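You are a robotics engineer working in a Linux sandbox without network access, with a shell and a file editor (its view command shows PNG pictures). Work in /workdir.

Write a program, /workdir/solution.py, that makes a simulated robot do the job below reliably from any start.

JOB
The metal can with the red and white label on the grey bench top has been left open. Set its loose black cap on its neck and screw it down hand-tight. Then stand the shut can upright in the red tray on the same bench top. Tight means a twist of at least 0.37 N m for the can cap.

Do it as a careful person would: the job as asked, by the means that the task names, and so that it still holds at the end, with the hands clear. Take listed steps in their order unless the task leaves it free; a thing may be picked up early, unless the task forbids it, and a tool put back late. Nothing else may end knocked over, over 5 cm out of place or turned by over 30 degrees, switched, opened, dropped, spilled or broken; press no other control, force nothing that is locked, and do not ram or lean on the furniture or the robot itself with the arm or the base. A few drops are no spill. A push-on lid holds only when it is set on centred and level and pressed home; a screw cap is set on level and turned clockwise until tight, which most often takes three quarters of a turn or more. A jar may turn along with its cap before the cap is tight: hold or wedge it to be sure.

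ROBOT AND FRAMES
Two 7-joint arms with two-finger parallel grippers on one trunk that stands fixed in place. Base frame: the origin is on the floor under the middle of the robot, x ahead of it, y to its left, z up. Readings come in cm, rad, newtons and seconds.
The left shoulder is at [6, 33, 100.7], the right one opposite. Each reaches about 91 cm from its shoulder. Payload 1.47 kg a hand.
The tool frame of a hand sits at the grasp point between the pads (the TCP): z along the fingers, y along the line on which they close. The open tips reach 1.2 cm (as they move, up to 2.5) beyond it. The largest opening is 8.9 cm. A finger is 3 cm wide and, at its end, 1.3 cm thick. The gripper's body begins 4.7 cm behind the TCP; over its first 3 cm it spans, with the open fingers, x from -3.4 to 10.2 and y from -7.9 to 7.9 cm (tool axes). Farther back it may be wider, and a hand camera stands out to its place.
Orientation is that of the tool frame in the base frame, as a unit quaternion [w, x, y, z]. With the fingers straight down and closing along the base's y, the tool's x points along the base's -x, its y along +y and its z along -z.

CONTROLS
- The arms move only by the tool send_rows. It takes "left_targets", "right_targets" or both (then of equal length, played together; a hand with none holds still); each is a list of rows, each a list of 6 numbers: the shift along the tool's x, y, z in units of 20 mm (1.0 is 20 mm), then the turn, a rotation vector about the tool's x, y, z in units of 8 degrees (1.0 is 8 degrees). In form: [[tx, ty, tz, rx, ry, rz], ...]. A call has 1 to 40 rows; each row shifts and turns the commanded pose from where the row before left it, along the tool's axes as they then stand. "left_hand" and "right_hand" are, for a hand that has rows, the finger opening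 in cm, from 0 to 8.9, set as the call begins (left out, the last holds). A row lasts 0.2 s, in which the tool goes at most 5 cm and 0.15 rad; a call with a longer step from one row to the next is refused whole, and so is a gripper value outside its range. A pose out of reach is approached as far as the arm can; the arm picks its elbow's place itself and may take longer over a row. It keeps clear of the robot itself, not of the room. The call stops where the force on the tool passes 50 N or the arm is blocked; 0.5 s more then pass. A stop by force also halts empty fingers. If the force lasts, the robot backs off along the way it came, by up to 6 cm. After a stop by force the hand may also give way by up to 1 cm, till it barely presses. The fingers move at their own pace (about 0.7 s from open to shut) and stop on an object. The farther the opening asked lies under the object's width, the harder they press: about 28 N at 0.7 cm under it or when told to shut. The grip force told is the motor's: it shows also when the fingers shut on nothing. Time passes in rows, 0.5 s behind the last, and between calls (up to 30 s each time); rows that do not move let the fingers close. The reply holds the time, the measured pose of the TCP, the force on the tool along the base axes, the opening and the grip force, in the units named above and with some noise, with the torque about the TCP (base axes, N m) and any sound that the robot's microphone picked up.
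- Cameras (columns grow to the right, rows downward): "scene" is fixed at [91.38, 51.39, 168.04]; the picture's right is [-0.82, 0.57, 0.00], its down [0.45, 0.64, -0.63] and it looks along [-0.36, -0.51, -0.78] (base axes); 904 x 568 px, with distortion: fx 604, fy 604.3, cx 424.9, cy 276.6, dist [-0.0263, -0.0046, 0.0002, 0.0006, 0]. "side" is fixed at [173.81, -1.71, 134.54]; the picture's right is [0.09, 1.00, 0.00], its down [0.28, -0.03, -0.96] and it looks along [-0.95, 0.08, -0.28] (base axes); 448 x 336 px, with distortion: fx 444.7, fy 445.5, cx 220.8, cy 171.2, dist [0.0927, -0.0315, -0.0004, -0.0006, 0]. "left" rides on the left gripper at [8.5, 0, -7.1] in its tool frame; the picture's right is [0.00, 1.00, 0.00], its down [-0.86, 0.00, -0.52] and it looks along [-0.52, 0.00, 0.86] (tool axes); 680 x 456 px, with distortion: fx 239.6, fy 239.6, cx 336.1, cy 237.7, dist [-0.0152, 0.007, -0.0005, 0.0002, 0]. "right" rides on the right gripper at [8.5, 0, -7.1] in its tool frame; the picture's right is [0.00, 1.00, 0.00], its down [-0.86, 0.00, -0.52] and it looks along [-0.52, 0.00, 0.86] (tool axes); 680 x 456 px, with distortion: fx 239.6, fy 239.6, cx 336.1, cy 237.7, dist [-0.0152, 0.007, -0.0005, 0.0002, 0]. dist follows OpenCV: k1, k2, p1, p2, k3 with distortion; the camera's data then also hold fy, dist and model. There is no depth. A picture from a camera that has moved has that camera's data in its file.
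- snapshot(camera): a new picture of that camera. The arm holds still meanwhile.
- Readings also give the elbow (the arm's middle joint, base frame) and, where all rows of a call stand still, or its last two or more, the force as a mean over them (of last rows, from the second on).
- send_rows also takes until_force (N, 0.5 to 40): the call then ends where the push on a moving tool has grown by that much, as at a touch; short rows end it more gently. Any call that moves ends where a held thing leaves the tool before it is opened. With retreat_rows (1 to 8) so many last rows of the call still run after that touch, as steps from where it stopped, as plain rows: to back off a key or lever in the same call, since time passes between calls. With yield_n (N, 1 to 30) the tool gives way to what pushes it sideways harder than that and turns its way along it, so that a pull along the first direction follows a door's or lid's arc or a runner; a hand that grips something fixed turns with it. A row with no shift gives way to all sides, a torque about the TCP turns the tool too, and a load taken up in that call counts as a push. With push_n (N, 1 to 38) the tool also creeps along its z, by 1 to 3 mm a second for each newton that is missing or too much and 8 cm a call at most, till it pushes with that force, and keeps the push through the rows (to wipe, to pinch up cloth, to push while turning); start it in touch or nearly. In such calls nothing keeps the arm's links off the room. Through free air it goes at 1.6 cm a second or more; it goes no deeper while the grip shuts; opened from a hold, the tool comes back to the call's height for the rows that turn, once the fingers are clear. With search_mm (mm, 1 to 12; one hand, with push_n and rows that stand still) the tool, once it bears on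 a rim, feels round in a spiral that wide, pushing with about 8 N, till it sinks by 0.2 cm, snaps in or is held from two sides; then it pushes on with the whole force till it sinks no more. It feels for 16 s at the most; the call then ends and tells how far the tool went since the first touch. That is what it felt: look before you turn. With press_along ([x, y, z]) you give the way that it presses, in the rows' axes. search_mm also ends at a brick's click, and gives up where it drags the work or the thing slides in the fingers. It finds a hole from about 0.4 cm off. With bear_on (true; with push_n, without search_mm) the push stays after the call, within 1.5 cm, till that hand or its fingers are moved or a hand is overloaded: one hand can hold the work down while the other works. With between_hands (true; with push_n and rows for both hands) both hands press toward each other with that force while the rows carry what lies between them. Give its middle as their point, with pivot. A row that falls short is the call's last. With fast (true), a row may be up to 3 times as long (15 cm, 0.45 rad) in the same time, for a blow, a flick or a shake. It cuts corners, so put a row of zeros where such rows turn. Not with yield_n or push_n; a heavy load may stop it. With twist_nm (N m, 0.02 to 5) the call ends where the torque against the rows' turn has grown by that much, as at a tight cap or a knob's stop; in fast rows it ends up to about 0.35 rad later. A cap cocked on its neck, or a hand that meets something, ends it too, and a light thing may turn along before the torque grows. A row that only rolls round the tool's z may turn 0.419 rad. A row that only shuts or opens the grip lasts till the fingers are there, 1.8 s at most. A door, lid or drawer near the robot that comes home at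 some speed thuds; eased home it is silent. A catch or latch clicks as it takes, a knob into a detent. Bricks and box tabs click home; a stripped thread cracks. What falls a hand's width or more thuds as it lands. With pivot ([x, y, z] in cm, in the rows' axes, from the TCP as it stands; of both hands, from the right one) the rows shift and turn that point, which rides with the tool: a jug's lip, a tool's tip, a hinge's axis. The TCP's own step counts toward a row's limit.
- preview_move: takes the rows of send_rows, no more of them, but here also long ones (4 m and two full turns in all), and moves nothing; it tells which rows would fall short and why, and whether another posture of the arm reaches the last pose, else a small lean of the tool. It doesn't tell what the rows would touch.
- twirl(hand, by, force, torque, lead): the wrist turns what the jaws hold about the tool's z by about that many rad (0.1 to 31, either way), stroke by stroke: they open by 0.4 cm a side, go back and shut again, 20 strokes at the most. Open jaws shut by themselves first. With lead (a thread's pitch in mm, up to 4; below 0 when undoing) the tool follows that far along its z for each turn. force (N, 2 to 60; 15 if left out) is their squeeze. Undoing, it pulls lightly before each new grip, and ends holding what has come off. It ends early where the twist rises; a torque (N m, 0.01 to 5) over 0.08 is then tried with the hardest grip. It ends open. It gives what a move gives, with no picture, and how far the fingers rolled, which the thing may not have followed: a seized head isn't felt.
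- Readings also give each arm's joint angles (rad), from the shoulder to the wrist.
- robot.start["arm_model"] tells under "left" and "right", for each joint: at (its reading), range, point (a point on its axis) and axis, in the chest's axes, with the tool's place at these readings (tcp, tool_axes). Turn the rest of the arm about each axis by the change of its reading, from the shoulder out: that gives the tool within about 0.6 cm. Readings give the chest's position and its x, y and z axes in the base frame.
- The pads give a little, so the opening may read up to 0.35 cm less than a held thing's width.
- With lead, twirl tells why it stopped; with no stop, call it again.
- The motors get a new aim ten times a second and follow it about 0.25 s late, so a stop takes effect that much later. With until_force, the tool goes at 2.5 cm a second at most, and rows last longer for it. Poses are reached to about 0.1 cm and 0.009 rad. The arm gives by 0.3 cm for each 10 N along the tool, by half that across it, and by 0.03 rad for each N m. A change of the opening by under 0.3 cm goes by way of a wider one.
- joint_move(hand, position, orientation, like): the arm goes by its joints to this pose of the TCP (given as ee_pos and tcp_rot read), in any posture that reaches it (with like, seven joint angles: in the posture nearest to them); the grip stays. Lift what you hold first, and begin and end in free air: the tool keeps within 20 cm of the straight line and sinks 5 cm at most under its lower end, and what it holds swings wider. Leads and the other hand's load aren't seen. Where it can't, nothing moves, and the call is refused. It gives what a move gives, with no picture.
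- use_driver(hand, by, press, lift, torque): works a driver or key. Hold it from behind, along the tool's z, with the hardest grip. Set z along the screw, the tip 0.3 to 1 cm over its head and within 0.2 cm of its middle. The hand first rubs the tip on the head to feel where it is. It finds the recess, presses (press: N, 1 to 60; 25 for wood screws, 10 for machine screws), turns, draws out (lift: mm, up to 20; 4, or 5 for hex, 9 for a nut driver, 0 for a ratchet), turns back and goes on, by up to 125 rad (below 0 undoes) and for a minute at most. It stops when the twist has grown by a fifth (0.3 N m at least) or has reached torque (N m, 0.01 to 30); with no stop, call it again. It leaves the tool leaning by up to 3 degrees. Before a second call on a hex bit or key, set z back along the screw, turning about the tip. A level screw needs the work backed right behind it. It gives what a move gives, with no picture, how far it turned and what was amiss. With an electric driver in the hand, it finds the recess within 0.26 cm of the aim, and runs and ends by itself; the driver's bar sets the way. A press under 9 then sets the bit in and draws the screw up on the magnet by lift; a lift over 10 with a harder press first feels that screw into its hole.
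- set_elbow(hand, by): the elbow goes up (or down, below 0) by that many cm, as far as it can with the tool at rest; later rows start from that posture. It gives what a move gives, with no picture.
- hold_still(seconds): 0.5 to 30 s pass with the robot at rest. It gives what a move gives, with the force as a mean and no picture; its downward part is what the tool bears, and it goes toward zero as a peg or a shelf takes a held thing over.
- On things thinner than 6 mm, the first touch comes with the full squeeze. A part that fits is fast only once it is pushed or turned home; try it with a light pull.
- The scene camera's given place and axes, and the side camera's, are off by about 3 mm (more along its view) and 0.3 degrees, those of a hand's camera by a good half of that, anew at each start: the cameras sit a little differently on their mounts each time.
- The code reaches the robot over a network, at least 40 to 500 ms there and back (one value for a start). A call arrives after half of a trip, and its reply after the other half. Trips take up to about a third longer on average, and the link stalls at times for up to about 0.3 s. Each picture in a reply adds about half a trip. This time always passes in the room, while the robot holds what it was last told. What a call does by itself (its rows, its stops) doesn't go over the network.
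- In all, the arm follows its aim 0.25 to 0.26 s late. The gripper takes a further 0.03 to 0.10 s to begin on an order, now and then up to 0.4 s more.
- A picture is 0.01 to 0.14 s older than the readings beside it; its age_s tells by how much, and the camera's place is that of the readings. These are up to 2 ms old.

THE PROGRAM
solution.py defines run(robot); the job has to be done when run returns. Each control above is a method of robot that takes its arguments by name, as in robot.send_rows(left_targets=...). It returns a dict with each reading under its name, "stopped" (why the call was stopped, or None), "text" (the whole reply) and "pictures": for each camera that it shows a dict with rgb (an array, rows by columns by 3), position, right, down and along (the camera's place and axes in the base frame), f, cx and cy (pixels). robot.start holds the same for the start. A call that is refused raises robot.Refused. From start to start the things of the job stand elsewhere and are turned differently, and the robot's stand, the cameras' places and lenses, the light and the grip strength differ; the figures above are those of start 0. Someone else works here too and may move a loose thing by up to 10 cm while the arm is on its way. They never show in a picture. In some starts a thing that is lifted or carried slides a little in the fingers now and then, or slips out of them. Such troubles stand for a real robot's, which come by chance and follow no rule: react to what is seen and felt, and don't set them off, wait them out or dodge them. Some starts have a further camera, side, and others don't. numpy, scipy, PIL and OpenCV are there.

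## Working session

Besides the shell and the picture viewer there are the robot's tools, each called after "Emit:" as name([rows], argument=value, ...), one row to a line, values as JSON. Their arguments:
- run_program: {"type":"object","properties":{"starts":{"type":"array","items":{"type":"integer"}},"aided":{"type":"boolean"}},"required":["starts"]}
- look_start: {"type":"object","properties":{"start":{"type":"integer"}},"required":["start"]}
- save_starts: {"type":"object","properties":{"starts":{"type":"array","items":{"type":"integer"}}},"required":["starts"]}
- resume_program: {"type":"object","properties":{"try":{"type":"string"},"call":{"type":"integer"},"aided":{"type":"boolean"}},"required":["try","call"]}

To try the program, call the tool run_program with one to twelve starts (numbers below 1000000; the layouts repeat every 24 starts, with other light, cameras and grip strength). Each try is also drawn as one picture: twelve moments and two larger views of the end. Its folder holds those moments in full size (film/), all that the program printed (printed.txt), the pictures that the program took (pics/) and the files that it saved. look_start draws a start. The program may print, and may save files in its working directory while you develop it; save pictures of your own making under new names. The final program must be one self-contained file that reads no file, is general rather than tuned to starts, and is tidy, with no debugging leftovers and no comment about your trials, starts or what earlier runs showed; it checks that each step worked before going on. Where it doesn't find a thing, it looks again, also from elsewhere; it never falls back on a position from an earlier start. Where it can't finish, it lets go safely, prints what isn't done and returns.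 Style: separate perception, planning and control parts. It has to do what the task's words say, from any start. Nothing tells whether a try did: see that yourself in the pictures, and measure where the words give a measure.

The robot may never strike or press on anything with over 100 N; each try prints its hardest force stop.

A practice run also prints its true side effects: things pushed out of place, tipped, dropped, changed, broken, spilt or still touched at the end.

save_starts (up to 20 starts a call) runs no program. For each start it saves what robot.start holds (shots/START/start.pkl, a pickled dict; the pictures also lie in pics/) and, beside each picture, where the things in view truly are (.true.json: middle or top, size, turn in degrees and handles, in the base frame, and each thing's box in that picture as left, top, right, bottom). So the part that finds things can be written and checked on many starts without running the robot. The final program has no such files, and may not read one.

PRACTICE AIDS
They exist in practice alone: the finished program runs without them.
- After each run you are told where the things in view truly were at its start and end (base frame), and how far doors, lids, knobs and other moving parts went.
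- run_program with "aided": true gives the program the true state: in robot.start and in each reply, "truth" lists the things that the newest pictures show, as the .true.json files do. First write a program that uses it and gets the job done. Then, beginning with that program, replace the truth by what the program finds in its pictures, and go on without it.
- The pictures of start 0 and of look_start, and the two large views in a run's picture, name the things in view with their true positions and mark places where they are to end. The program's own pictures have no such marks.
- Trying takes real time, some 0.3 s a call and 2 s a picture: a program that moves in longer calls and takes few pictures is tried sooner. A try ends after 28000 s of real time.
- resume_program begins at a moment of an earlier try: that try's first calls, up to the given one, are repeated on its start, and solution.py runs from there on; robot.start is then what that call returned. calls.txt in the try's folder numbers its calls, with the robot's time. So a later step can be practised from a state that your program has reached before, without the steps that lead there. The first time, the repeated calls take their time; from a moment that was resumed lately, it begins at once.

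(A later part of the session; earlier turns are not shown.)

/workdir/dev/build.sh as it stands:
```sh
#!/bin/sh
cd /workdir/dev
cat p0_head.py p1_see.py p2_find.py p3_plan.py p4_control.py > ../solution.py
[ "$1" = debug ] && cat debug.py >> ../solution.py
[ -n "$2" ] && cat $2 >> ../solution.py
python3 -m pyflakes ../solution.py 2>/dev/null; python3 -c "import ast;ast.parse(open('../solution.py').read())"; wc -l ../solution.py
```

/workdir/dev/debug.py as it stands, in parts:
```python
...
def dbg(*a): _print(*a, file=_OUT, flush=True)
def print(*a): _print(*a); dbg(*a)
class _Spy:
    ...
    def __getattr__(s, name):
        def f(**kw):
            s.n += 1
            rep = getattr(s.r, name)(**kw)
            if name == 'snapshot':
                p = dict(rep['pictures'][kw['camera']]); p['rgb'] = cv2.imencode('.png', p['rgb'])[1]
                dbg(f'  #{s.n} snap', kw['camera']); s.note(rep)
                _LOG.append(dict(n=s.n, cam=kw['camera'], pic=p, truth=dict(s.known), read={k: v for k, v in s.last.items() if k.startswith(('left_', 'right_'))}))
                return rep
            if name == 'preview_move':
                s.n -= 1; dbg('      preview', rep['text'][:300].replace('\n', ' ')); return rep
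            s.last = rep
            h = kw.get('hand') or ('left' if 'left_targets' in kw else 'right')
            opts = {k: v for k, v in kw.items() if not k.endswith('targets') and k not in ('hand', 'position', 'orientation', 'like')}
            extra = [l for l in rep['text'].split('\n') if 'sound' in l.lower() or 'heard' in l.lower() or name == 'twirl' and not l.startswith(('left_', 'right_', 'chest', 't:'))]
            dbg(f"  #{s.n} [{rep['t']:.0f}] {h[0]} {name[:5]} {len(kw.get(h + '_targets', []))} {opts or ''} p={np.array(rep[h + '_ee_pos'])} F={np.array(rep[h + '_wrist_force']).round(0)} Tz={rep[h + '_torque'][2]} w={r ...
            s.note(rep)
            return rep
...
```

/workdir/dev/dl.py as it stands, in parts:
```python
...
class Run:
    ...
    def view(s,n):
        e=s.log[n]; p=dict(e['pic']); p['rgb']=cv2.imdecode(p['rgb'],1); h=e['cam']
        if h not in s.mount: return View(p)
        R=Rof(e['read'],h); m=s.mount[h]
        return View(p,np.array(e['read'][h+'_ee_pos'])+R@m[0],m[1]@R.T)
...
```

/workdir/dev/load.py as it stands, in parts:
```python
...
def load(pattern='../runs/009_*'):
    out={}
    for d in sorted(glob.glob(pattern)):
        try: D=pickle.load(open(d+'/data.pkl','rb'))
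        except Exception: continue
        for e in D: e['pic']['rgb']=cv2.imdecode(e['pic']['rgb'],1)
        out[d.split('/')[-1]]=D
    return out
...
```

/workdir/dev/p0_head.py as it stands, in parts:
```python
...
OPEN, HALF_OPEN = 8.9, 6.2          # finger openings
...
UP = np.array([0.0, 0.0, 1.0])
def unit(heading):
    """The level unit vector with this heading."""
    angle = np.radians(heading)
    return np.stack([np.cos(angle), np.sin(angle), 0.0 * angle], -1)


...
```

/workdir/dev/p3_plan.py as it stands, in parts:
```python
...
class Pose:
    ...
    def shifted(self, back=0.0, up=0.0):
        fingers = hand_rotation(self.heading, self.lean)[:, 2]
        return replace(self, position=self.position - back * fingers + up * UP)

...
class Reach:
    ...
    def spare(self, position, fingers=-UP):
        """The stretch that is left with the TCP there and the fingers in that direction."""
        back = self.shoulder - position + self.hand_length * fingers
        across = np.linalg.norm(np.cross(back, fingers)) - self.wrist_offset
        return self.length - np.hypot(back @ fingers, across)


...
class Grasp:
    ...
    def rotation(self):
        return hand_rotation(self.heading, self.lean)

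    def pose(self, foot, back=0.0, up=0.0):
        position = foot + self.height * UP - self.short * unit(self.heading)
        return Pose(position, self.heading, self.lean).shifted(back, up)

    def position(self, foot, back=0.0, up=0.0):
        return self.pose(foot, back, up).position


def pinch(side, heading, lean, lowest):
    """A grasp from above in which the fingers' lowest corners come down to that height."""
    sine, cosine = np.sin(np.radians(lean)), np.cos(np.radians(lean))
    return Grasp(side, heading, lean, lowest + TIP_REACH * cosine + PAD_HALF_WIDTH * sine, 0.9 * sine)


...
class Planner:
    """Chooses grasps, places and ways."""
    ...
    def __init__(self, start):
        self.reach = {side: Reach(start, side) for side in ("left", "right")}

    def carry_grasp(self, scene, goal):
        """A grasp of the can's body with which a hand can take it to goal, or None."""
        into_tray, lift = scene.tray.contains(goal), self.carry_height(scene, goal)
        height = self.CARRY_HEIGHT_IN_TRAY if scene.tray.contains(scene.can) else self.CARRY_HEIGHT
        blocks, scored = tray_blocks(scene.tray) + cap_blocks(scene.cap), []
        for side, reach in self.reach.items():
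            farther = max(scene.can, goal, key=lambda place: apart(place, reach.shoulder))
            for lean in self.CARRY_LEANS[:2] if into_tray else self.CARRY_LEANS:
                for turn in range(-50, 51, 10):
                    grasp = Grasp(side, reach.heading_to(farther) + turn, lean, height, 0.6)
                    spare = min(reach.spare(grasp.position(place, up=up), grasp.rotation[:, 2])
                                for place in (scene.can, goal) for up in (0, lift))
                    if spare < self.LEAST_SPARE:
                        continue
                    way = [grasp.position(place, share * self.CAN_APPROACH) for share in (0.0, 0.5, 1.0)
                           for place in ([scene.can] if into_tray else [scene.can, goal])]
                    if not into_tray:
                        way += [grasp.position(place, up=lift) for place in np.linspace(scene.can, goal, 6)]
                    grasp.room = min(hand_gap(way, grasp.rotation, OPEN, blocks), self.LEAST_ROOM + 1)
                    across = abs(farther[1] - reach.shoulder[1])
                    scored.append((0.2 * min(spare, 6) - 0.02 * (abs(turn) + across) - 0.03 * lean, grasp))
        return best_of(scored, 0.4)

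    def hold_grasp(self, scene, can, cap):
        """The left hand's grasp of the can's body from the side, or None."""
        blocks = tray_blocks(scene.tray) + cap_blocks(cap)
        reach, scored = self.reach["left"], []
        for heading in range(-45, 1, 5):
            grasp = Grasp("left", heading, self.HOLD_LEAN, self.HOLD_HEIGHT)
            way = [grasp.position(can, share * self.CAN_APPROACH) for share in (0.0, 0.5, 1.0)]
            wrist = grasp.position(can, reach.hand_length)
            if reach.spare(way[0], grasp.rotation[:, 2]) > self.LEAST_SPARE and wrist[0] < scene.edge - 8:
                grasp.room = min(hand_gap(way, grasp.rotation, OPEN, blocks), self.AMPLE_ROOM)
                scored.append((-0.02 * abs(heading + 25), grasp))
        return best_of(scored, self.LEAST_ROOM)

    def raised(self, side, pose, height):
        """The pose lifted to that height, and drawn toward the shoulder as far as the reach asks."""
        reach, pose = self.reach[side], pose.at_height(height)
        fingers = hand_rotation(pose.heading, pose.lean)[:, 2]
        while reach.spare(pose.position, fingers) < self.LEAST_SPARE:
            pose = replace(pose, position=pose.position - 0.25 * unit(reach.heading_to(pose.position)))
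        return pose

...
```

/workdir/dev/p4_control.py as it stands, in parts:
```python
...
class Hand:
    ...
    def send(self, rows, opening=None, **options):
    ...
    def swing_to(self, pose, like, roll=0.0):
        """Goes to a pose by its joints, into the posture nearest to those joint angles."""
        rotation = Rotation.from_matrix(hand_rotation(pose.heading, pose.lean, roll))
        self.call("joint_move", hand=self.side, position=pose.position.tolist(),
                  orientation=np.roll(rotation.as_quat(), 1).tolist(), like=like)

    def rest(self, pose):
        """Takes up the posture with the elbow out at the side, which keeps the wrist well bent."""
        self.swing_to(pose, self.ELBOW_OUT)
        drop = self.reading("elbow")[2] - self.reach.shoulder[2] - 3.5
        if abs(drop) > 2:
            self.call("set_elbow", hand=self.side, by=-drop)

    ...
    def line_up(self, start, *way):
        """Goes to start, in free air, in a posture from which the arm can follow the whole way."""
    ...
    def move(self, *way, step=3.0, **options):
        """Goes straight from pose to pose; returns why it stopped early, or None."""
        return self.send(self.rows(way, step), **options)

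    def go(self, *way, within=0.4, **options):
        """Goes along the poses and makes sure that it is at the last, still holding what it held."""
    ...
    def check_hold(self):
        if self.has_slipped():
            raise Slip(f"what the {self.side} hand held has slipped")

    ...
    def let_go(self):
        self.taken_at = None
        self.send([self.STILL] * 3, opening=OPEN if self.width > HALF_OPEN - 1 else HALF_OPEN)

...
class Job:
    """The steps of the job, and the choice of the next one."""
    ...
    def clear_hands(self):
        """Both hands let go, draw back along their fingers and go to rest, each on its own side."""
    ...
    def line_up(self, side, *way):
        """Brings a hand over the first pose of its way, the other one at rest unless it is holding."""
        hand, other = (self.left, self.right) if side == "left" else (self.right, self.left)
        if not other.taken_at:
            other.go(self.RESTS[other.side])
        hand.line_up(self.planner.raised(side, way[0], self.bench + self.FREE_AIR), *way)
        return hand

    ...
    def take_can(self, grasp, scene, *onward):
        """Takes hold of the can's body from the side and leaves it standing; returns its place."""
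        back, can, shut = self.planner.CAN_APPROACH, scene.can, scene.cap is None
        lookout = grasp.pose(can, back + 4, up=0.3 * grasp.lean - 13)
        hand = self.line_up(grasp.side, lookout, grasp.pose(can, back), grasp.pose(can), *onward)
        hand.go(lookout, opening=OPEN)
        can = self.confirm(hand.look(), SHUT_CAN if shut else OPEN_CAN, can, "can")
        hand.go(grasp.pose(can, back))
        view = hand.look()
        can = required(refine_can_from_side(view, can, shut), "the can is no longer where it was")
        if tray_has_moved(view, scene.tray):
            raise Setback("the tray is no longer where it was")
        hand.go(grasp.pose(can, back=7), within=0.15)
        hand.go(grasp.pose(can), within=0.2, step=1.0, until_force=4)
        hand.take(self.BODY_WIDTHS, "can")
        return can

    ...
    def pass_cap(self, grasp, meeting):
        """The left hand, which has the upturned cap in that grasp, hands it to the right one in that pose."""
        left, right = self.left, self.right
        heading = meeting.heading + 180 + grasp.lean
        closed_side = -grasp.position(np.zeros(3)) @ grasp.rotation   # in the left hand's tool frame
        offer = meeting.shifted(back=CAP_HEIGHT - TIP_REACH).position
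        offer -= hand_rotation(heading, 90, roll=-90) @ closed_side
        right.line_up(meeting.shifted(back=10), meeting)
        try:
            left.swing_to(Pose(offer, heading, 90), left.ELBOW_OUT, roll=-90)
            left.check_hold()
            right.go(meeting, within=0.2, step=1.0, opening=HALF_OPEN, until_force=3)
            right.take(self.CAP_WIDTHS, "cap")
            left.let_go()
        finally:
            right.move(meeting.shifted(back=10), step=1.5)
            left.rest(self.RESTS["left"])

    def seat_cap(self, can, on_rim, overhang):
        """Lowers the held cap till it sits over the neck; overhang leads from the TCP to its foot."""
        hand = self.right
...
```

```bash
cd /workdir/runs && for s in 51 55 58; do echo "#### $s"; grep -h "looks_upturned" 042_start$s/log.txt | tr '\n' ' '; echo; awk '/== turn_cap_over/{f=1} f{print; if(++n>42) exit}' 042_start$s/log.txt | grep -v "set_e\|find_\|snap" | cut -c1-260 | sed 's/ Tz=[-0-9.]*//'; done
```

```text
#### 51
      looks_upturned -> False (0.0s)       looks_upturned -> True (0.0s) 
== turn_cap_over
  #135 [274] r send_ 5 {'until_force': 3} p=[63.65 -0.89 99.27] F=[1. 0. 1.] w=4.12 q=[ 0.   1.1  1.4  0.8 -1.1  1.8  0.7] ez=113 stopped in row 5 (right hand): the force on the tool changed by as much as was asked; the  
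        TRUE can cap [63.3, -1.0, 97.6] 179 -166.0
  #136 [277] r send_ 3 {'right_hand': 6.2} p=[63.59 -0.74 99.27] F=[1. 0. 0.] w=6.17 q=[ 0.   1.1  1.4  0.8 -1.1  1.8  0.7] ez=113  
        TRUE can cap [63.3, -1.3, 97.6] 180 -167.0
  #137 [278] r send_ 2  p=[ 63.63  -0.78 102.32] F=[-1. -0. -0.] w=6.17 q=[ 0.1  1.1  1.4  0.7 -1.1  1.9  0.6] ez=114  
== clear_hands
  #138 [279] r send_ 6  p=[ 63.45  -0.92 104.19] F=[0. 0. 0.] w=6.17 q=[ 0.3  1.1  1.3  0.4 -1.1  1.9  0.5] ez=114  
  #139 [281] r send_ 1  p=[ 63.33  -1.02 104.95] F=[-1.  0. -0.] w=6.17 q=[ 0.3  1.   1.2  0.4 -1.   1.9  0.5] ez=114  
  #140 [285] r send_ 17 {'right_hand': 8.9} p=[ 49.95 -48.01 117.86] F=[-0.  0. -1.] w=8.89 q=[-1.8  1.5  2.3  2.  -1.   1.4 -0. ] ez=107  
  #141 [287] r joint 0  p=[ 50.02 -47.98 117.94] F=[-0.  0. -0.] w=8.89 q=[-2.2  1.   2.2  2.1 -0.5  1.  -0.3] ez=119  
  #143 [290] l send_ 3 {'left_hand': 8.9} p=[63.54 -0.89 87.04] F=[-1.  1.  0.] w=8.89 q=[-1.7 -1.4  2.1  2.1  0.2 -1.1  1. ] ez=104  
  #144 [292] l send_ 6  p=[56.31  2.39 87.99] F=[-0. -1. -1.] w=8.89 q=[-1.6 -1.3  2.1  2.4  0.3 -1.2  1. ] ez=107  
  #145 [294] l send_ 6  p=[ 56.43   2.17 104.85] F=[-0.  0. -1.] w=8.89 q=[-1.4 -0.8  1.7  2.5 -0.2 -1.   0.9] ez=120  
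  #146 [298] l send_ 17 {'left_hand': 8.9} p=[ 49.96  48.24 118.11] F=[ 0. -0.  1.] w=8.89 q=[-1.3  0.2  0.7  1.4 -2.6 -1.2  2. ] ez=129  
  #147 [302] l joint 0  p=[ 49.99  48.05 118.  ] F=[ 0. -1.  1.] w=8.89 q=[-2.2  1.   2.2  2.1 -0.5  1.  -0.3] ez=119  
  #149 [305] r send_ 1  p=[ 49.99 -48.02 118.03] F=[-1. -0.  1.] w=8.89 q=[-1.7  1.6  2.4  2.  -1.2  1.6  0.1] ez=104  
  #150 [309] l send_ 16  p=[ 56.75   2.48 110.23] F=[-0. -0.  0.] w=8.89 q=[-0.9  1.2  2.   2.2 -2.   1.1  1.2] ez=113  
      preview every row is in reach
  #151 [310] l send_ 3 {'left_hand': 6.2} p=[ 56.39   2.03 103.3 ] F=[ 0. -0.  1.] w=6.19 q=[-0.9  1.2  1.8  2.3 -2.1  1.1  1.3] ez=112  
  #152 [311] l send_ 1 {'left_hand': 6.2} p=[ 56.84   2.48 103.48] F=[ 1.  1. -0.] w=6.19 q=[-0.9  1.3  1.8  2.3 -2.1  1.1  1.3] ez=111  
  #153 [312] l send_ 1 {'left_hand': 6.2} p=[ 56.79   2.38 103.49] F=[0. 1. 1.] w=6.19 q=[-0.9  1.2  1.8  2.3 -2.1  1.1  1.3] ez=112  
  #154 [316] l send_ 8 {'until_force': 3} p=[62.89 -0.42 99.5 ] F=[ 1.  0. -0.] w=6.19 q=[-0.7  1.3  1.7  2.1 -2.3  1.   1.2] ez=109  
  #155 [318] l send_ 4 {'left_hand': 0.0} p=[62.89 -0.4  99.48] F=[0. 0. 0.] w=4.11 q=[-0.7  1.3  1.7  2.1 -2.3  1.   1.2] ez=109  
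        TRUE can cap [63.6, -0.7, 97.6] 180 -164.0
  #156 [320] l send_ 4  p=[ 63.02  -0.26 109.37] F=[-0. -0. -0.] w=4.11 q=[-0.7  1.2  1.8  2.  -2.   1.   1.1] ez=112  
        TRUE can cap [63.7, -0.6, 107.5] 180 -164.0
== pass_cap
Setback: the right arm cannot follow the planned way
== clear_hands
  #160 [323] r joint 0  p=[ 49.99 -48.   117.97] F=[-0. -1. -0.] w=8.89 q=[-2.2  1.   2.2  2.1 -0.5  1.  -0.3] ez=118  
  #162 [325] l send_ 1  p=[ 62.97  -0.3  109.52] F=[-0. -1. -1.] w=4.11 q=[-0.7  1.2  1.8  2.  -2.   1.   1.1] ez=112  
  #163 [326] l send_ 1  p=[ 62.88  -0.49 109.53] F=[-1.  0. -1.] w=4.11 q=[-0.7  1.2  1.8  2.  -2.   1.   1.1] ez=113  
        TRUE can cap [63.6, -0.8, 107.7] 179 -164.0
  #164 [332] l send_ 22 {'until_force': 3} p=[62.76 -0.6  99.47] F=[0. 0. 0.] w=4.11 q=[-0.7  1.3  1.7  2.1 -2.3  1.   1.2] ez=109 stopped in row 22 (left hand): the force on the tool changed by as much as was asked; the  
        TRUE can cap [63.5, -0.9, 97.6] 180 -164.0
  #165 [334] l send_ 3 {'left_hand': 6.2} p=[62.77 -0.6  99.47] F=[-1.  0.  1.] w=6.24 q=[-0.7  1.3  1.7  2.1 -2.3  1.   1.2] ez=109  
  #166 [336] l send_ 6  p=[ 56.65   2.39 103.24] F=[ 1.  1. -1.] w=6.24 q=[-0.9  1.2  1.8  2.3 -2.1  1.   1.3] ez=112  
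  #167 [336] l send_ 1  p=[ 56.6    2.45 105.27] F=[ 0. -0.  0.] w=6.24 q=[-0.9  1.2  1.9  2.3 -2.1  1.1  1.2] ez=112  
  #168 [340] l send_ 16 {'left_hand': 8.9} p=[ 50.05  48.05 118.01] F=[ 0. -0. -1.] w=8.89 q=[-1.7  1.6  2.4  2.  -1.1  1.5  0. ] ez=105  
#### 55
      looks_upturned -> False (0.0s)       looks_upturned -> False (0.0s)       looks_upturned -> True (0.0s)       looks_upturned -> True (0.0s) 
== turn_cap_over
  #190 [375] r send_ 5 {'until_force': 3} p=[ 67.78 -11.22  98.78] F=[-1.  0.  1.] w=4.1 q=[-0.2  1.1  1.4  0.9 -1.1  1.8  1.4] ez=114 stopped in row 5 (right hand): the force on the tool changed by as much as was asked; the  
        TRUE can cap [67.8, -11.2, 97.6] 179 -85.0
  #191 [376] r send_ 3 {'right_hand': 6.2} p=[ 67.79 -11.23  98.79] F=[ 0. -0. -0.] w=6.24 q=[-0.2  1.1  1.4  0.9 -1.1  1.8  1.4] ez=114  
  #192 [378] r send_ 2  p=[ 67.84 -11.43 101.86] F=[ 0. -0.  0.] w=6.24 q=[-0.1  1.1  1.4  0.8 -1.1  1.8  1.3] ez=114  
== clear_hands
  #193 [379] r send_ 6  p=[ 67.6  -11.35 105.02] F=[0. 0. 1.] w=6.24 q=[ 0.2  1.1  1.2  0.3 -1.1  2.   1.2] ez=113  
  #194 [381] r send_ 1  p=[ 67.73 -11.45 105.22] F=[-0.  0.  1.] w=6.24 q=[ 0.1  1.   1.2  0.5 -1.   1.9  1.2] ez=115  
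  #195 [385] r send_ 15 {'right_hand': 8.9} p=[ 50.04 -47.68 117.91] F=[ 0.  0. -0.] w=8.89 q=[-1.7  1.5  2.4  2.  -1.1  1.5  0. ] ez=106  
  #196 [387] r joint 0  p=[ 49.98 -47.91 118.01] F=[-0. -0. -1.] w=8.89 q=[-2.2  1.   2.2  2.1 -0.6  1.  -0.3] ez=118  
  #198 [390] l send_ 3 {'left_hand': 8.9} p=[ 67.68 -11.16  87.08] F=[ 0. -2.  1.] w=8.89 q=[ 0.3  1.2  0.7  1.5  0.2 -1.1 -0.7] ez=106  
  #199 [392] l send_ 6  p=[60.53 -7.69 88.13] F=[ 0. -0. -1.] w=8.89 q=[ 0.2  1.1  0.7  1.9  0.2 -1.3 -0.7] ez=110  
  #200 [394] l send_ 6  p=[ 60.61  -7.68 104.75] F=[ 0. -0.  1.] w=8.89 q=[ 0.1  0.7  0.9  2.   0.5 -1.1 -0.8] ez=121  
  #201 [398] l send_ 20 {'left_hand': 8.9} p=[ 49.67  47.93 117.98] F=[1. 1. 0.] w=8.89 q=[-0.7  0.1 -0.   1.4 -2.4 -1.3  1.9] ez=129  
  #202 [403] l joint 0  p=[ 50.    47.98 117.96] F=[-0. -0.  0.] w=8.89 q=[-2.2  1.   2.2  2.1 -0.6  1.  -0.3] ez=118  
  #204 [405] r send_ 1  p=[ 49.98 -47.94 117.98] F=[ 0. -0. -0.] w=8.89 q=[-1.7  1.6  2.4  2.  -1.2  1.5  0. ] ez=105  
  #205 [411] l send_ 20  p=[ 60.65  -7.88 109.87] F=[ 0.  0. -0.] w=8.89 q=[-0.5  1.   1.7  1.8 -2.   1.   1.2] ez=116  
      preview every row is in reach
  #206 [413] l send_ 3 {'left_hand': 6.2} p=[ 60.91  -7.99 103.41] F=[ 0.  0. -1.] w=6.23 q=[-0.5  1.1  1.6  1.9 -2.1  1.   1.3] ez=115  
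  #207 [417] l send_ 8 {'until_force': 3} p=[ 67.06 -10.97  99.4 ] F=[0. 0. 0.] w=6.23 q=[-0.3  1.2  1.5  1.6 -2.2  0.9  1.3] ez=111  
  #208 [418] l send_ 4 {'left_hand': 0.0} p=[ 67.05 -10.96  99.4 ] F=[0. 1. 0.] w=4.16 q=[-0.3  1.2  1.5  1.6 -2.2  0.9  1.3] ez=111  
  #209 [420] l send_ 4  p=[ 67.02 -10.93 109.33] F=[-0. -0.  1.] w=4.12 q=[-0.3  1.1  1.6  1.6 -2.   1.   1.1] ez=114  
        TRUE can cap [67.8, -11.3, 107.6] 178 -84.0
== pass_cap
Setback: the right arm cannot follow the planned way
== clear_hands
  #213 [423] r joint 0  p=[ 50.03 -47.96 118.  ] F=[-0.  0.  1.] w=8.89 q=[-2.2  1.   2.2  2.1 -0.6  1.  -0.3] ez=118  
  #215 [425] l send_ 1  p=[ 67.04 -10.92 109.5 ] F=[ 1.  1. -0.] w=4.12 q=[-0.3  1.1  1.6  1.6 -2.   1.   1.1] ez=114  
  #216 [426] l send_ 1  p=[ 67.02 -10.91 109.43] F=[-0.  0.  1.] w=4.12 q=[-0.3  1.1  1.6  1.6 -2.   1.   1.1] ez=114  
  #217 [431] l send_ 22 {'until_force': 3} p=[ 67.17 -11.02  99.42] F=[ 0. -1.  1.] w=4.12 q=[-0.3  1.2  1.5  1.6 -2.2  0.9  1.3] ez=111 stopped in row 22 (left hand): the force on the tool changed by as much as was asked; the  
        TRUE can cap [67.9, -11.4, 97.7] 178 -84.0
  #218 [433] l send_ 3 {'left_hand': 6.2} p=[ 67.17 -11.02  99.42] F=[-0. -0. -0.] w=6.17 q=[-0.3  1.2  1.5  1.6 -2.2  0.9  1.3] ez=111  
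        TRUE can cap [67.9, -11.3, 97.6] 180 -84.0
  #219 [435] l send_ 6  p=[ 60.83  -8.15 103.28] F=[-0. -0.  1.] w=6.17 q=[-0.5  1.1  1.6  1.9 -2.1  1.   1.4] ez=115  
  #220 [436] l send_ 1  p=[ 61.03  -8.16 105.02] F=[ 1.  1. -0.] w=6.17 q=[-0.5  1.1  1.6  1.9 -2.1  1.   1.3] ez=115  
  #221 [440] l send_ 20 {'left_hand': 8.9} p=[ 50.12  48.01 118.08] F=[0. 1. 1.] w=8.85 q=[-1.8  1.5  2.4  2.  -1.1  1.5  0. ] ez=106  
  #222 [442] l joint 0  p=[ 50.04  47.97 117.98] F=[-0.  0. -1.] w=8.85 q=[-2.2  1.   2.2  2.1 -0.5  1.  -0.3] ez=118  
== survey
  #224 [446] r send_ 10  p=[ 54.11 -20.04 116.09] F=[-0. -0. -0.] w=8.89 q=[-1.4  1.1  2.3  2.1 -1.3  1.3  0.8] ez=118  
#### 58
      looks_upturned -> False (0.0s)       looks_upturned -> False (0.0s) 
```

```bash
cd /workdir/runs && awk '/^CAP/{f=1} f{print; if(++n>40) exit}' 042_start58/log.txt | grep -v "set_e\|find_\|snap" | cut -c1-330 | sed 's/ Tz=[-0-9.]*//'; grep -n "slipped" -B8 042_start55/log.txt | cut -c1-220 | head -30; grep -n "refus" 042_start5[18]/calls.txt | head -5; sed -n 157,160p 042_start51/calls.txt; grep -n "^15[6-9] " 042_start55/calls.txt
```

```text
CAP [65.6, -24.2, 80.8] 180
  #143 [273] r send_ 10  p=[ 53.94 -20.06 115.95] F=[ 1.  0. -1.] w=8.88 q=[-1.4  1.1  2.3  2.1 -1.3  1.3  0.8] ez=117  
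  #144 [275] l send_ 9  p=[ 53.98  24.03 115.68] F=[0. 1. 0.] w=8.89 q=[-1.4  1.1  2.3  2.2 -1.3  1.3  0.8] ez=117  
      read_scene -> None (1.9s)
  #147 [279] r send_ 6  p=[ 66.09 -32.04 116.03] F=[-0.  0.  0.] w=8.88 q=[-1.2  1.1  2.   1.7 -1.3  1.4  0.5] ez=117  
  #148 [281] l send_ 7  p=[ 51.89  43.76 116.17] F=[-0.  0. -0.] w=8.89 q=[-1.7  1.4  2.3  2.2 -1.3  1.4  0.5] ez=109  
      read_scene -> Scene(bench=np.float64(80.02000000000001), edge=55.25, tray=Tray(centre=array([70.11,  6.39, 80.03]), heading=np.float64(8.065254620970858)), can=array([ 63.46, -14.97,  80.02]), cap=array([ 65.71, -24.24,  80.02])) (2.6s)
== move_can
== take_can
  #151 [288] l send_ 4  p=[ 50.18  48.12 118.11] F=[-0.  0.  0.] w=8.89 q=[-1.7  1.5  2.4  2.  -1.1  1.5  0. ] ez=105  
  #152 [290] r send_ 7  p=[ 51.95 -18.53 110.  ] F=[0. 0. 0.] w=8.88 q=[-1.5  1.2  2.2  2.5 -1.7  1.   1. ] ez=113  
      preview every row is in reach
  #153 [292] r send_ 3 {'right_hand': 8.9} p=[ 51.89 -18.53 101.74] F=[ 1. -0.  0.] w=8.88 q=[-1.5  1.3  2.   2.6 -1.9  0.9  1.1] ez=112  
  #155 [293] r send_ 3  p=[ 54.87 -17.58  96.07] F=[ 0. -0.  0.] w=8.88 q=[-1.4  1.3  1.8  2.5 -2.1  0.9  1.2] ez=111  
      refine_can_from_side -> [ 63.32 -14.92  80.02] (0.0s)
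      tray_has_moved -> False (0.0s)
  #157 [294] r send_ 2  p=[ 57.38 -16.9   94.19] F=[-0. -1.  0.] w=8.88 q=[-1.3  1.3  1.7  2.5 -2.2  0.9  1.3] ez=110  
  #158 [298] r send_ 7 {'until_force': 4} p=[ 62.78 -14.99  90.21] F=[-0. -0. -0.] w=8.88 q=[-1.1  1.3  1.5  2.3 -2.3  0.9  1.3] ez=107  
  #159 [299] r send_ 4 {'right_hand': 0.0} p=[ 62.77 -15.06  90.22] F=[-0. -0.  0.] w=7.78 q=[-1.1  1.3  1.5  2.3 -2.3  0.9  1.3] ez=108  
  #160 [300] r send_ 1  p=[ 62.68 -15.    91.56] F=[-0. -0. -0.] w=7.78 q=[-1.1  1.3  1.6  2.3 -2.3  0.9  1.3] ez=108  
        TRUE ment can [63.2, -14.8, 89.8] 0 -83.0
  #161 [302] r send_ 3  p=[ 59.69 -12.16  91.53] F=[ 1.  0. -2.] w=7.78 q=[-1.1  1.3  1.6  2.4 -2.3  1.   1.3] ez=109  
        TRUE ment can [60.3, -12.0, 89.7] 0 -83.0
  #162 [303] r send_ 5 {'until_force': 3} p=[ 59.68 -12.34  90.24] F=[ 1. -1. -0.] w=7.78 q=[-1.1  1.3  1.6  2.4 -2.3  0.9  1.4] ez=108 stopped in row 5 (right hand): the force on the tool changed by as much as was asked; the  
        TRUE ment can [60.2, -12.2, 88.4] 0 -83.0
  #163 [305] r send_ 3 {'right_hand': 8.9} p=[ 59.68 -12.34  90.24] F=[-1. -1.  0.] w=8.85 q=[-1.1  1.3  1.6  2.4 -2.3  0.9  1.4] ez=108  
== clear_hands
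  #164 [306] r send_ 6  p=[ 53.47 -14.24  94.76] F=[-0. -0.  0.] w=8.85 q=[-1.3  1.3  1.8  2.6 -2.2  1.   1.3] ez=111  
234-  #142 [281] r send_ 1 {'until_force': 3} p=[ 67.42 -23.69  82.81] F=[ 0. -0.  1.] Tz=0.03 w=6.18 q=[-0.6  1.2  1.3  1.4 -1.1  1.4  1.6] ez=111  
235-  #143 [282] r send_ 6 {'until_force': 3} p=[ 67.44 -23.66  82.06] F=[1. 1. 1.] Tz=0.05 w=6.18 q=[-0.6  1.2  1.3  1.4 -1.2  1.4  1.6] ez=110 stopped in row 5 (right hand): the force on the tool changed by as much as 
236-  #144 [283] r send_ 1  p=[ 67.44 -23.74  82.43] F=[ 0.  0. -0.] Tz=-0.01 w=6.18 q=[-0.6  1.2  1.3  1.5 -1.1  1.4  1.6] ez=111  
237-  #145 [285] r send_ 4 {'right_hand': 0.0} p=[ 67.44 -23.73  82.42] F=[0. 0. 0.] Tz=-0.01 w=4.1 q=[-0.6  1.2  1.3  1.5 -1.1  1.4  1.6] ez=111  
238-  #146 snap right
239-      looks_upturned -> True (0.0s)
240-  #147 [288] r send_ 10  p=[ 67.36 -15.1  101.31] F=[-0.  2.  1.] Tz=0.0 w=0.0 q=[-0.3  1.   1.3  1.  -1.   1.7  1.5] ez=116 stopped in row 10 (right hand): the held thing left the tool; the commanded pose is now th 
241-        TRUE can cap [68.1, -26.0, 80.8] 180 -81.0
242:Setback: what the right hand held has slipped
157 309.0 s preview_move
158 310.4 s send_rows
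159 311.4 s send_rows
160 312.4 s send_rows
156:156 292.2 s send_rows
157:157 294.2 s send_rows
158:158 297.9 s send_rows
159:159 299.3 s joint_move
```

```bash
cd /workdir/runs && awk '/^CAP/{f=1} f{if(++n>48 && n<90) print}' 042_start58/log.txt | grep -v "set_e\|find_\|snap" | cut -c1-420 | sed 's/ Tz=[-0-9.]*//' | head -24; grep -c "cannot follow" */printed.txt | grep -v ":0"
```

```text
  #171 [320] r send_ 10  p=[ 54.07 -19.93 116.07] F=[ 0.  1. -1.] w=8.85 q=[-1.3  1.1  2.3  2.1 -1.3  1.4  0.8] ez=116  
  #172 [322] l send_ 9  p=[ 54.03  24.13 116.01] F=[ 0. -0. -0.] w=8.89 q=[-1.4  1.2  2.3  2.1 -1.4  1.4  0.8] ez=115  
      read_scene -> None (1.3s)
  #175 [325] r send_ 6  p=[ 66.01 -32.02 116.  ] F=[ 1.  0. -0.] w=8.85 q=[-1.2  1.1  2.1  1.7 -1.3  1.4  0.5] ez=116  
  #176 [327] l send_ 7  p=[ 51.95  43.98 116.01] F=[0. 0. 0.] w=8.89 q=[-1.7  1.4  2.4  2.1 -1.3  1.5  0.5] ez=108  
      read_scene -> Scene(bench=np.float64(80.02000000000001), edge=55.25, tray=Tray(centre=array([70.07,  6.39, 79.99]), heading=np.float64(8.160355871236597)), can=array([ 60.3 , -12.2 ,  80.02]), cap=array([ 65.69, -24.25,  80.02])) (2.7s)
== take_can
  #179 [333] r send_ 8  p=[ 49.84 -47.83 117.88] F=[1. 0. 0.] w=8.85 q=[-1.7  1.6  2.4  2.  -1.2  1.5  0. ] ez=104  
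Setback: the left arm cannot follow the planned way
== clear_hands
  #183 [334] r joint 0  p=[ 50.04 -48.05 117.96] F=[ 1.  1. -0.] w=8.85 q=[-2.2  1.   2.2  2.1 -0.6  1.  -0.3] ez=118  
  #185 [338] l joint 0  p=[ 50.03  48.04 118.03] F=[ 0.  1. -1.] w=8.89 q=[-2.2  1.   2.2  2.1 -0.5  1.  -0.3] ez=118  
== survey
  #187 [342] r send_ 10  p=[ 53.87 -19.89 115.84] F=[-0. -0.  0.] w=8.85 q=[-1.3  1.1  2.3  2.1 -1.3  1.3  0.8] ez=117  
  #188 [344] l send_ 9  p=[ 54.12  24.03 116.11] F=[-1. -0. -0.] w=8.89 q=[-1.4  1.1  2.3  2.1 -1.3  1.3  0.8] ez=117  
      read_scene -> None (1.9s)
  #191 [348] r send_ 6  p=[ 66.26 -32.14 116.03] F=[ 0. -0.  1.] w=8.85 q=[-1.2  1.1  2.   1.7 -1.3  1.4  0.5] ez=117  
  #192 [350] l send_ 7  p=[ 51.88  43.99 116.  ] F=[-0.  1. -0.] w=8.89 q=[-1.7  1.4  2.3  2.2 -1.3  1.4  0.5] ez=110  
      read_scene -> Scene(bench=np.float64(80.02000000000001), edge=55.25, tray=Tray(centre=array([70.13,  6.36, 80.  ]), heading=np.float64(8.145661702806928)), can=array([ 60.29, -12.2 ,  80.02]), cap=array([ 65.72, -24.28,  80.02])) (3.0s)
042_start51/printed.txt:1
042_start55/printed.txt:1
042_start58/printed.txt:3
```

```bash
cd /workdir/dev && python3 - <<'E'
def sub(f,a,b):
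    s=open(f).read(); assert s.count(a)==1,(f,a,s.count(a)); open(f,'w').write(s.replace(a,b))
sub('debug.py',"""            rep = getattr(s.r, name)(**kw)
""","""            try: rep = getattr(s.r, name)(**kw)
            except s.Refused as e:
                dbg('  REFUSED', name, np.round(kw.get('position', 0), 1), str(e)[:260]); s.n -= 1; raise
""")
E
cat > exp22.py <<'E'
def experiment(spy):
    job=Job(spy); job.clear_hands(); job.bench=80.; P=job.planner; h=job.left
    for x in (58,61,64,68):
      for y in (-28,-20,-12,-4,6):
        line=''
        for heading in (0,-10,-20,-30,-45):
            g=Grasp('left',heading,P.HOLD_LEAN,P.HOLD_HEIGHT); can=np.array([x,y,80.])
            if P.reach['left'].spare(g.position(can),g.rotation[:,2])<1: line+=' far'; continue
            lookout=g.pose(can,14,up=0.3*g.lean-13)
            try:
                h.line_up(P.raised('left',lookout,110),lookout,g.pose(can,10),g.pose(can)); line+='  ok'
                h.rest(job.RESTS['left'])
            except Setback: line+='  NO'; h.rest(job.RESTS['left'])
        print(x,y,line)
E
./build.sh debug exp22.py
```

```text
1485 ../solution.py
```

Emit:
run_program(starts=[58], aided=true)

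```text
start 58: the program ran to its end; ended at 1030 s after 419 calls; force stops 0; side effects: none; picture: runs/043_start58/film.png
truly, at the start (base frame, cm): empty cement can middle [73.4, -10.2, 88.4], turned -84.0 degrees; red parts tray middle [70.0, 6.5, 84.2], turned 8.0 degrees
truly, at the end (base frame, cm): empty cement can middle [73.4, -10.2, 88.4], turned -84.0 degrees; red parts tray middle [70.0, 6.5, 84.2], turned 8.0 degrees
58 -28   NO  ok  ok  ok  ok
58 -20   NO  NO  ok  ok  ok
58 -12   NO  NO  ok  ok  ok
58 -4   NO  ok  ok  ok  ok
58 6   ok  ok  ok  ok  ok
61 -28   ok  ok  ok  ok  ok
61 -20   ok  ok  ok  ok  ok
61 -12   NO  ok  ok  ok  ok
61 -4   NO  ok  ok  ok  ok
61 6   ok  ok  ok  ok  ok
64 -28  far  ok  ok  ok  ok
64 -20   ok  ok  ok  ok  ok
64 -12   ok  ok  ok  ok  ok
64 -4   ok  ok  ok  ok  ok
64 6   ok  ok  ok  ok  ok
68 -28  far  ok  ok  ok  ok
68 -20   ok  ok  ok  ok  ok
68 -12   ok  ok  ok  ok  ok
68 -4   ok  ok  ok  ok  ok
68 6   ok  ok  ok  ok  ok
```

```bash
cd /workdir/runs && grep -h "REFUSED\|preview" 043_start58/log.txt | grep -v "every row" | cut -c1-300 | awk '!s[substr($0,50)]++' | head; cd ../dev; cat > t_h.py <<'E'
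from dl import *
st=pickle.load(open('/workdir/runs/043_start58/data.pkl','rb'))['start']; P=Planner(st)
tab=[l.split() for l in open('/workdir/runs/043_start58/printed.txt') if l[0] in '56']
R=[]
for t in tab:
    for h,res in zip((0,-10,-20,-30,-45),t[2:]):
        g=Grasp('left',h,83,7); can=np.array([float(t[0]),float(t[1]),80.]); w=g.position(can,P.reach['left'].hand_length)
        R.append((round(w[0],1),round(w[1],1),res))
print(sorted(R)[:40])
E
python3 t_h.py | sed 's/np.float64//g'
```

```text
      preview left hand would fall short: row 1, 2, 3 (row 1: the arm would meet the other arm; short by 3.5 cm and 0.0 rad; another posture of the arm reaches the last pose)
      preview left hand would fall short: row 1, 2, 3 (row 1: the arm would meet the other arm; short by 3.3 cm and 0.0 rad; another posture of the arm reaches the last pose)
      preview left hand would fall short: row 1, 2, 3 (row 1: the arm would meet the other arm; short by 3.4 cm and 0.0 rad; another posture of the arm reaches the last pose)
      preview left hand would fall short: row 3 (row 3: the arm is stretched; short by 1.3 cm and 0.0 rad; another posture of the arm reaches the last pose)
  REFUSED joint_move [ 44.1 -20.  110. ] it found no way there; nothing moved
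      preview left hand would fall short: row 3 (row 3: the arm is stretched; short by 2.9 cm and 0.0 rad; another posture of the arm reaches the last pose)
      preview left hand would fall short: row 3 (row 3: the arm is stretched; short by 4.7 cm and 0.0 rad; another posture of the arm reaches the last pose)
      preview left hand would fall short: row 3 (row 3: the arm is stretched; short by 6.9 cm and 0.0 rad; another posture of the arm reaches the last pose)
      preview left hand would fall short: row 3 (row 3: the arm is stretched; short by 3.7 cm and 0.0 rad; another posture of the arm reaches the last pose)
[((33.5), (-28.0), 'NO'), ((33.5), (-20.0), 'NO'), ((33.5), (-12.0), 'NO'), ((33.5), (-4.0), 'NO'), ((33.5), (6.0), 'ok'), ((33.9), (-23.7), 'ok'), ((33.9), (-15.7), 'NO'), ((33.9), (-7.7), 'NO'), ((33.9), (0.3), 'ok'), ((33.9), (10.3), 'ok'), ((35.0), (-19.6), 'ok'), ((35.0), (-11.6), 'ok'), ((35.0), (-3.6), 'ok'), ((35.0), (4.4), 'ok'), ((35.0), (14.4), 'ok'), ((36.5), (-28.0), 'ok'), ((36.5), (-20.0), 'ok'), ((36.5), (-12.0), 'NO'), ((36.5), (-4.0), 'NO'), ((36.5), (6.0), 'ok'), ((36.8), (-15.8), 'ok'), ((36.8), (-7.8), 'ok'), ((36.8), (0.2), 'ok'), ((36.8), (8.2), 'ok'), ((36.8), (18.2), 'ok'), ((36.9), (-23.7), 'ok'), ((36.9), (-15.7), 'ok'), ((36.9), (-7.7), 'ok'), ((36.9), (0.3), 'ok'), ((36.9), (10.3), 'ok'), ((38.0), (-19.6), 'ok'), ((38.0), (-11.6), 'ok'), ((38.0), (-3.6), 'ok'), ((38.0), (4.4), 'ok'), ((38.0), (14.4), 'ok'), ((39.5), (-28.0), 'far'), ((39.5), (-20.0), 'ok'), ((39.5), (-12.0), 'ok'), ((39.5), (-4.0), 'ok'), ((39.5), (6.0), 'ok')]
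```

```bash
cd /workdir/dev && python3 - <<'E'
def sub(f,a,b):
    s=open(f).read(); assert s.count(a)==1,(f,a,s.count(a)); open(f,'w').write(s.replace(a,b))
sub('p3_plan.py','''for side in ("left", "right")}

''','''for side in ("left", "right")}
        self.awkward_grasps = []   # of the can: those that the arm has turned out not to get to

    def is_awkward(self, grasp):
        return any(other.side == grasp.side
                   and abs(other.heading - grasp.heading) + abs(other.lean - grasp.lean) < 8
                   for other in self.awkward_grasps)

''')
sub('p3_plan.py','''                    if spare < self.LEAST_SPARE:
                        continue
''','''                    if spare < self.LEAST_SPARE or self.is_awkward(grasp):
                        continue
''')
sub('p3_plan.py','''            wrist = grasp.position(can, reach.hand_length)
            if reach.spare(way[0], grasp.rotation[:, 2]) > self.LEAST_SPARE and wrist[0] < scene.edge - 8:
''','''            wrist = grasp.position(can, reach.hand_length)
            if (reach.spare(way[0], grasp.rotation[:, 2]) > self.LEAST_SPARE and wrist[0] < scene.edge - 8
                    and not self.is_awkward(grasp)):
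''')
sub('p4_control.py','''        hand = self.line_up(grasp.side, lookout, grasp.pose(can, back), grasp.pose(can), *onward)
''','''        try:
            hand = self.line_up(grasp.side, lookout, grasp.pose(can, back), grasp.pose(can), *onward)
        except Setback:
            self.planner.awkward_grasps.append(grasp)
            raise
''')
sub('p4_control.py','''        right.line_up(meeting.shifted(back=10), meeting)
        try:
            left.swing_to(Pose(offer, heading, 90), left.ELBOW_OUT, roll=-90)
            left.check_hold()
            right.go(meeting, within=0.2, step=1.0, opening=HALF_OPEN, until_force=3)
            right.take(self.CAP_WIDTHS, "cap")
            left.let_go()
        finally:
            right.move(meeting.shifted(back=10), step=1.5)
''','''        left.swing_to(Pose(offer, heading, 90), left.ELBOW_OUT, roll=-90)
        try:
            left.check_hold()
            right.line_up(meeting.shifted(back=14), meeting)
            right.go(meeting.shifted(back=5), within=0.15, opening=HALF_OPEN)
            right.go(meeting, within=0.2, step=1.0, until_force=3)
            right.take(self.CAP_WIDTHS, "cap")
            left.let_go()
        finally:
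            right.move(right.pose.shifted(back=10), step=1.5)
''')
E
cat > exp23.py <<'E'
def experiment(spy):
    job=Job(spy); job.clear_hands(); job.bench=80.; P=job.planner
    def take(h):
        def f(widths,thing):
            h.send([h.STILL]*4,opening=4.2); h.taken_at,h.taken_width,h.highest=h.pose,h.width,h.position[2]
            spy.snapshot(camera='scene'); spy.snapshot(camera=h.side)
        return f
    job.left.take=take(job.left); job.right.take=take(job.right)
    for x,y in ((63,-1),(68,-11),(60,-20)):
        can=np.array([x,y,80.]); grasp=pinch('left',-25,60,.15)
        try:
            job.left.go(grasp.pose(can,up=27)); job.left.take(0,0)
            job.pass_cap(grasp,Pose(can+32*UP+4*unit(0),55.,90.)); print(x,y,'ok')
        except (Setback,spy.Refused) as e: print(x,y,'NO',e)
        job.left.taken_at=job.right.taken_at=None
        job.clear_hands()
E
./build.sh debug exp23.py
```

```text
1499 ../solution.py
```

Emit:
run_program(starts=[58], aided=true)

```text
start 58: the program ran to its end; ended at 134 s after 70 calls; force stops 0; side effects: none; picture: runs/044_start58/film.png
truly, at the start (base frame, cm): empty cement can middle [73.4, -10.2, 88.4], turned -84.0 degrees; red parts tray middle [70.0, 6.5, 84.2], turned 8.0 degrees
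truly, at the end (base frame, cm): empty cement can middle [73.4, -10.2, 88.4], turned -84.0 degrees; red parts tray middle [70.0, 6.5, 84.2], turned 8.0 degrees
63 -1 ok
68 -11 ok
60 -20 ok
```

```bash
cd /workdir/runs && awk '/== pass_cap/{f=1} f{print; if(++n>22) exit}' 044_start58/log.txt | cut -c1-260 | sed 's/ Tz=[-0-9.]*//'; ls 044_start58/pics; cd ../dev; python3 - <<'E'
from dl import *
r=Run('044_start58'); ns=sorted(r.log)
a=r.view(ns[2]).rgb; b=r.view(ns[3]).rgb
cv2.imwrite('/tmp/ho.png',np.hstack([a[:456],b])[...,::-1])
E
```

```text
== pass_cap
  #9 [22] l joint 0  p=[ 68.29   2.2  111.94] F=[ 0. -0. -0.] w=4.23 q=[-0.8  1.2  1.7  1.9  0.5  0.  -0.2] ez=111  
  #10 [25] r joint 0  p=[ 58.95 -12.44 111.99] F=[-0. -0.  1.] w=8.87 q=[-1.3  1.3  1.8  2.4  0.1 -0.2 -1.3] ez=109  
      preview every row is in reach
  #11 [26] r send_ 3 {'right_hand': 6.2} p=[ 64.12  -5.22 112.  ] F=[0. 0. 0.] w=6.2 q=[-0.9  1.3  1.7  2.2  0.1 -0.3 -1.4] ez=110  
  #12 [29] r send_ 6 {'until_force': 3} p=[ 67.01  -0.97 111.94] F=[ 0. -0. -1.] w=6.2 q=[-0.7  1.2  1.6  2.   0.1 -0.3 -1.4] ez=111  
  #13 [30] r send_ 4 {'right_hand': 4.2} p=[ 67.    -0.92 111.95] F=[-0.  1.  0.] w=4.18 q=[-0.7  1.2  1.6  2.   0.1 -0.3 -1.4] ez=110  
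  #14 snap scene
  #15 snap right
  #16 [32] l send_ 3 {'left_hand': 6.2} p=[ 68.27   2.19 111.97] F=[-0.  1. -1.] w=6.21 q=[-0.8  1.2  1.7  1.9  0.5  0.  -0.2] ez=111  
  #17 [34] r send_ 7  p=[ 61.38  -9.06 112.11] F=[ 0. -0.  0.] w=4.18 q=[-1.1  1.3  1.8  2.3  0.1 -0.3 -1.3] ez=110  
  #18 [37] l joint 0  p=[ 49.99  47.98 117.99] F=[ 0. -0.  0.] w=6.21 q=[-2.2  1.   2.2  2.1 -0.5  1.  -0.3] ez=118  
  #19 [38] l set_e 0 {'by': np.float64(-14.299999999999997)} p=[ 49.99  48.   118.01] F=[ 0. -0.  0.] w=6.21 q=[-1.7  1.6  2.4  2.  -1.2  1.6  0. ] ez=104  
63 -1 ok
== clear_hands
  #20 [40] r send_ 3 {'right_hand': 6.2} p=[ 61.42  -9.12 112.1 ] F=[0. 0. 1.] w=6.2 q=[-1.1  1.3  1.8  2.3  0.1 -0.3 -1.3] ez=110  
  #21 [42] r joint 0  p=[ 50.   -47.98 117.99] F=[0. 0. 0.] w=6.2 q=[-2.2  1.   2.2  2.1 -0.5  1.  -0.3] ez=118  
  #22 [43] r set_e 0 {'by': np.float64(-14.199999999999989)} p=[ 49.97 -47.95 118.  ] F=[-0.  1. -1.] w=6.2 q=[-1.7  1.6  2.4  2.  -1.2  1.6  0. ] ez=104  
  #23 [45] l joint 0  p=[ 50.06  47.99 118.04] F=[ 0.  0. -0.] w=6.21 q=[-2.2  1.   2.2  2.1 -0.5  1.  -0.3] ez=118  
  #24 [46] l set_e 0 {'by': np.float64(-14.149999999999991)} p=[ 50.02  48.01 118.01] F=[-0. -0. -0.] w=6.21 q=[-1.7  1.6  2.4  2.  -1.2  1.6  0. ] ez=104  
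  #25 [51] l send_ 21  p=[ 67.5  -10.62 109.39] F=[ 0.  0. -0.] w=6.21 q=[-0.3  1.2  1.7  1.6 -2.1  1.1  1.1] ez=112  
  #26 [53] l send_ 4 {'left_hand': 4.2} p=[ 67.52 -10.65 109.42] F=[ 0.  1. -1.] w=4.23 q=[-0.3  1.2  1.7  1.6 -2.1  1.1  1.1] ez=112  
  #27 snap scene
000_left.json
000_left.png
000_right.json
000_right.png
000_scene.json
000_scene.png
000_side.json
000_side.png
010_scene.json
010_scene.png
011_left.json
011_left.png
020_scene.json
020_scene.png
021_right.json
021_right.png
036_scene.json
036_scene.png
037_left.json
037_left.png
047_scene.json
047_scene.png
048_right.json
048_right.png
064_scene.json
064_scene.png
065_left.json
065_left.png
075_scene.json
075_scene.png
076_right.json
076_right.png
```

View /tmp/ho.png

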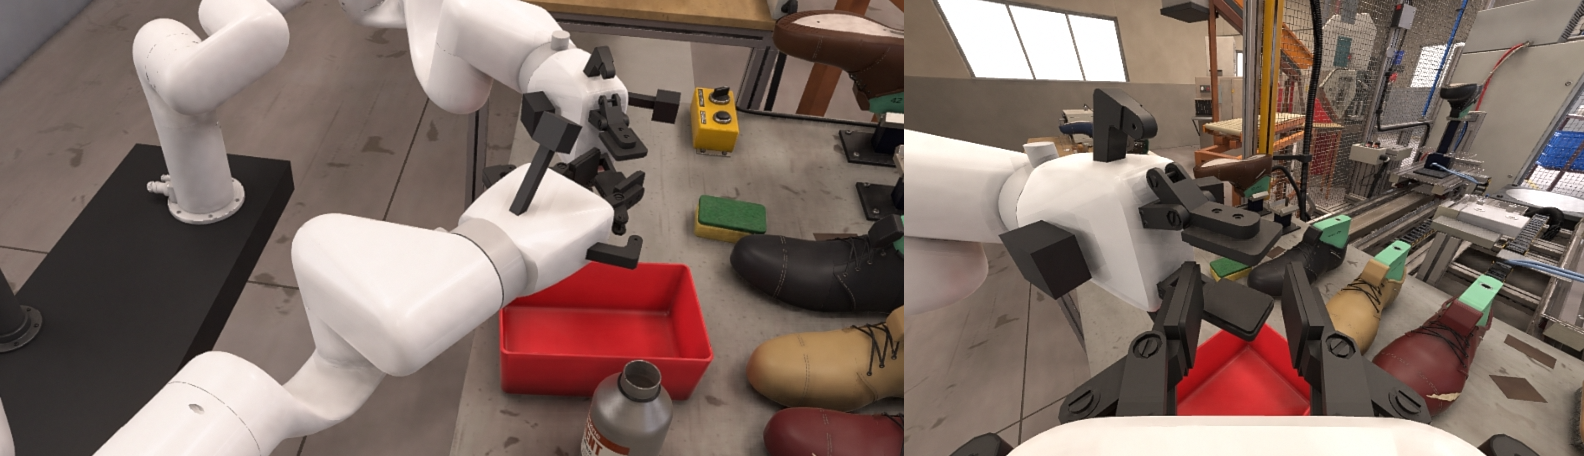

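```bash
cd /workdir/dev && ls ../runs/039_start430/pics | grep png | tr '\n' ' '; cat ../runs/039_start430/pics/$(ls ../runs/039_start430/pics | grep json | tail -1); cat ../runs/039_start430/printed.txt; grep "TRUE.*cap" ../runs/040_start56/log.txt | tail -2; cat load.py | head -30
```

```text
000_left.png 000_right.png 000_scene.png 000_side.png 010_right.png 011_left.png 015_right.png 016_left.png 022_right.png 025_right.png 049_right.png 050_left.png 056_right.png 059_right.png 081_right.png 082_left.png 086_right.png 087_left.png 093_left.png 096_left.png 104_right.png 106_right.png 109_right.png 133_right.png 134_left.png 137_right.png 138_left.png 142_right.png 143_left.png 148_right.png 149_left.png 157_right.png 158_left.png 162_right.png 163_left.png 166_right.png 167_left.png 171_right.png 172_left.png 180_right.png 181_left.png 184_right.png 185_left.png 189_right.png 190_left.png 193_right.png 194_left.png {"position": [72.22, 3.22, 126.79], "right": [-0.2585, -0.966, -0.0016], "down": [-0.9583, 0.2568, -0.1252], "along": [0.1214, -0.0308, -0.9921], "f": 239.6, "cx": 336.1, "cy": 237.7, "fy": 239.6, "dist": [-0.0152, 0.007, -0.0005, 0.0002, 0], "model": "radial", "age_s": 0.138}Setback: what the right hand held has slipped
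Setback: could not find the can, its cap or the tray
Setback: could not find the can, its cap or the tray
Setback: could not find the can, its cap or the tray
Not done: the cap is not screwed tight and the can is not in the tray.
        TRUE can cap [68.1, -13.6, 100.1] 0 -90.0
        TRUE can cap [67.3, -16.0, 82.1] 90 -32.0
import pickle,glob,cv2,numpy as np,json
from scipy.spatial.transform import Rotation
np.set_printoptions(precision=2,suppress=True,linewidth=150)
def load(pattern='../runs/009_*'):
    out={}
    for d in sorted(glob.glob(pattern)):
        try: D=pickle.load(open(d+'/data.pkl','rb'))
        except Exception: continue
        for e in D: e['pic']['rgb']=cv2.imdecode(e['pic']['rgb'],1)
        out[d.split('/')[-1]]=D
    return out
def Rof(read,h):
    q=read[h+'_tcp_rot']; return Rotation.from_quat([q[1],q[2],q[3],q[0]]).as_matrix()
```

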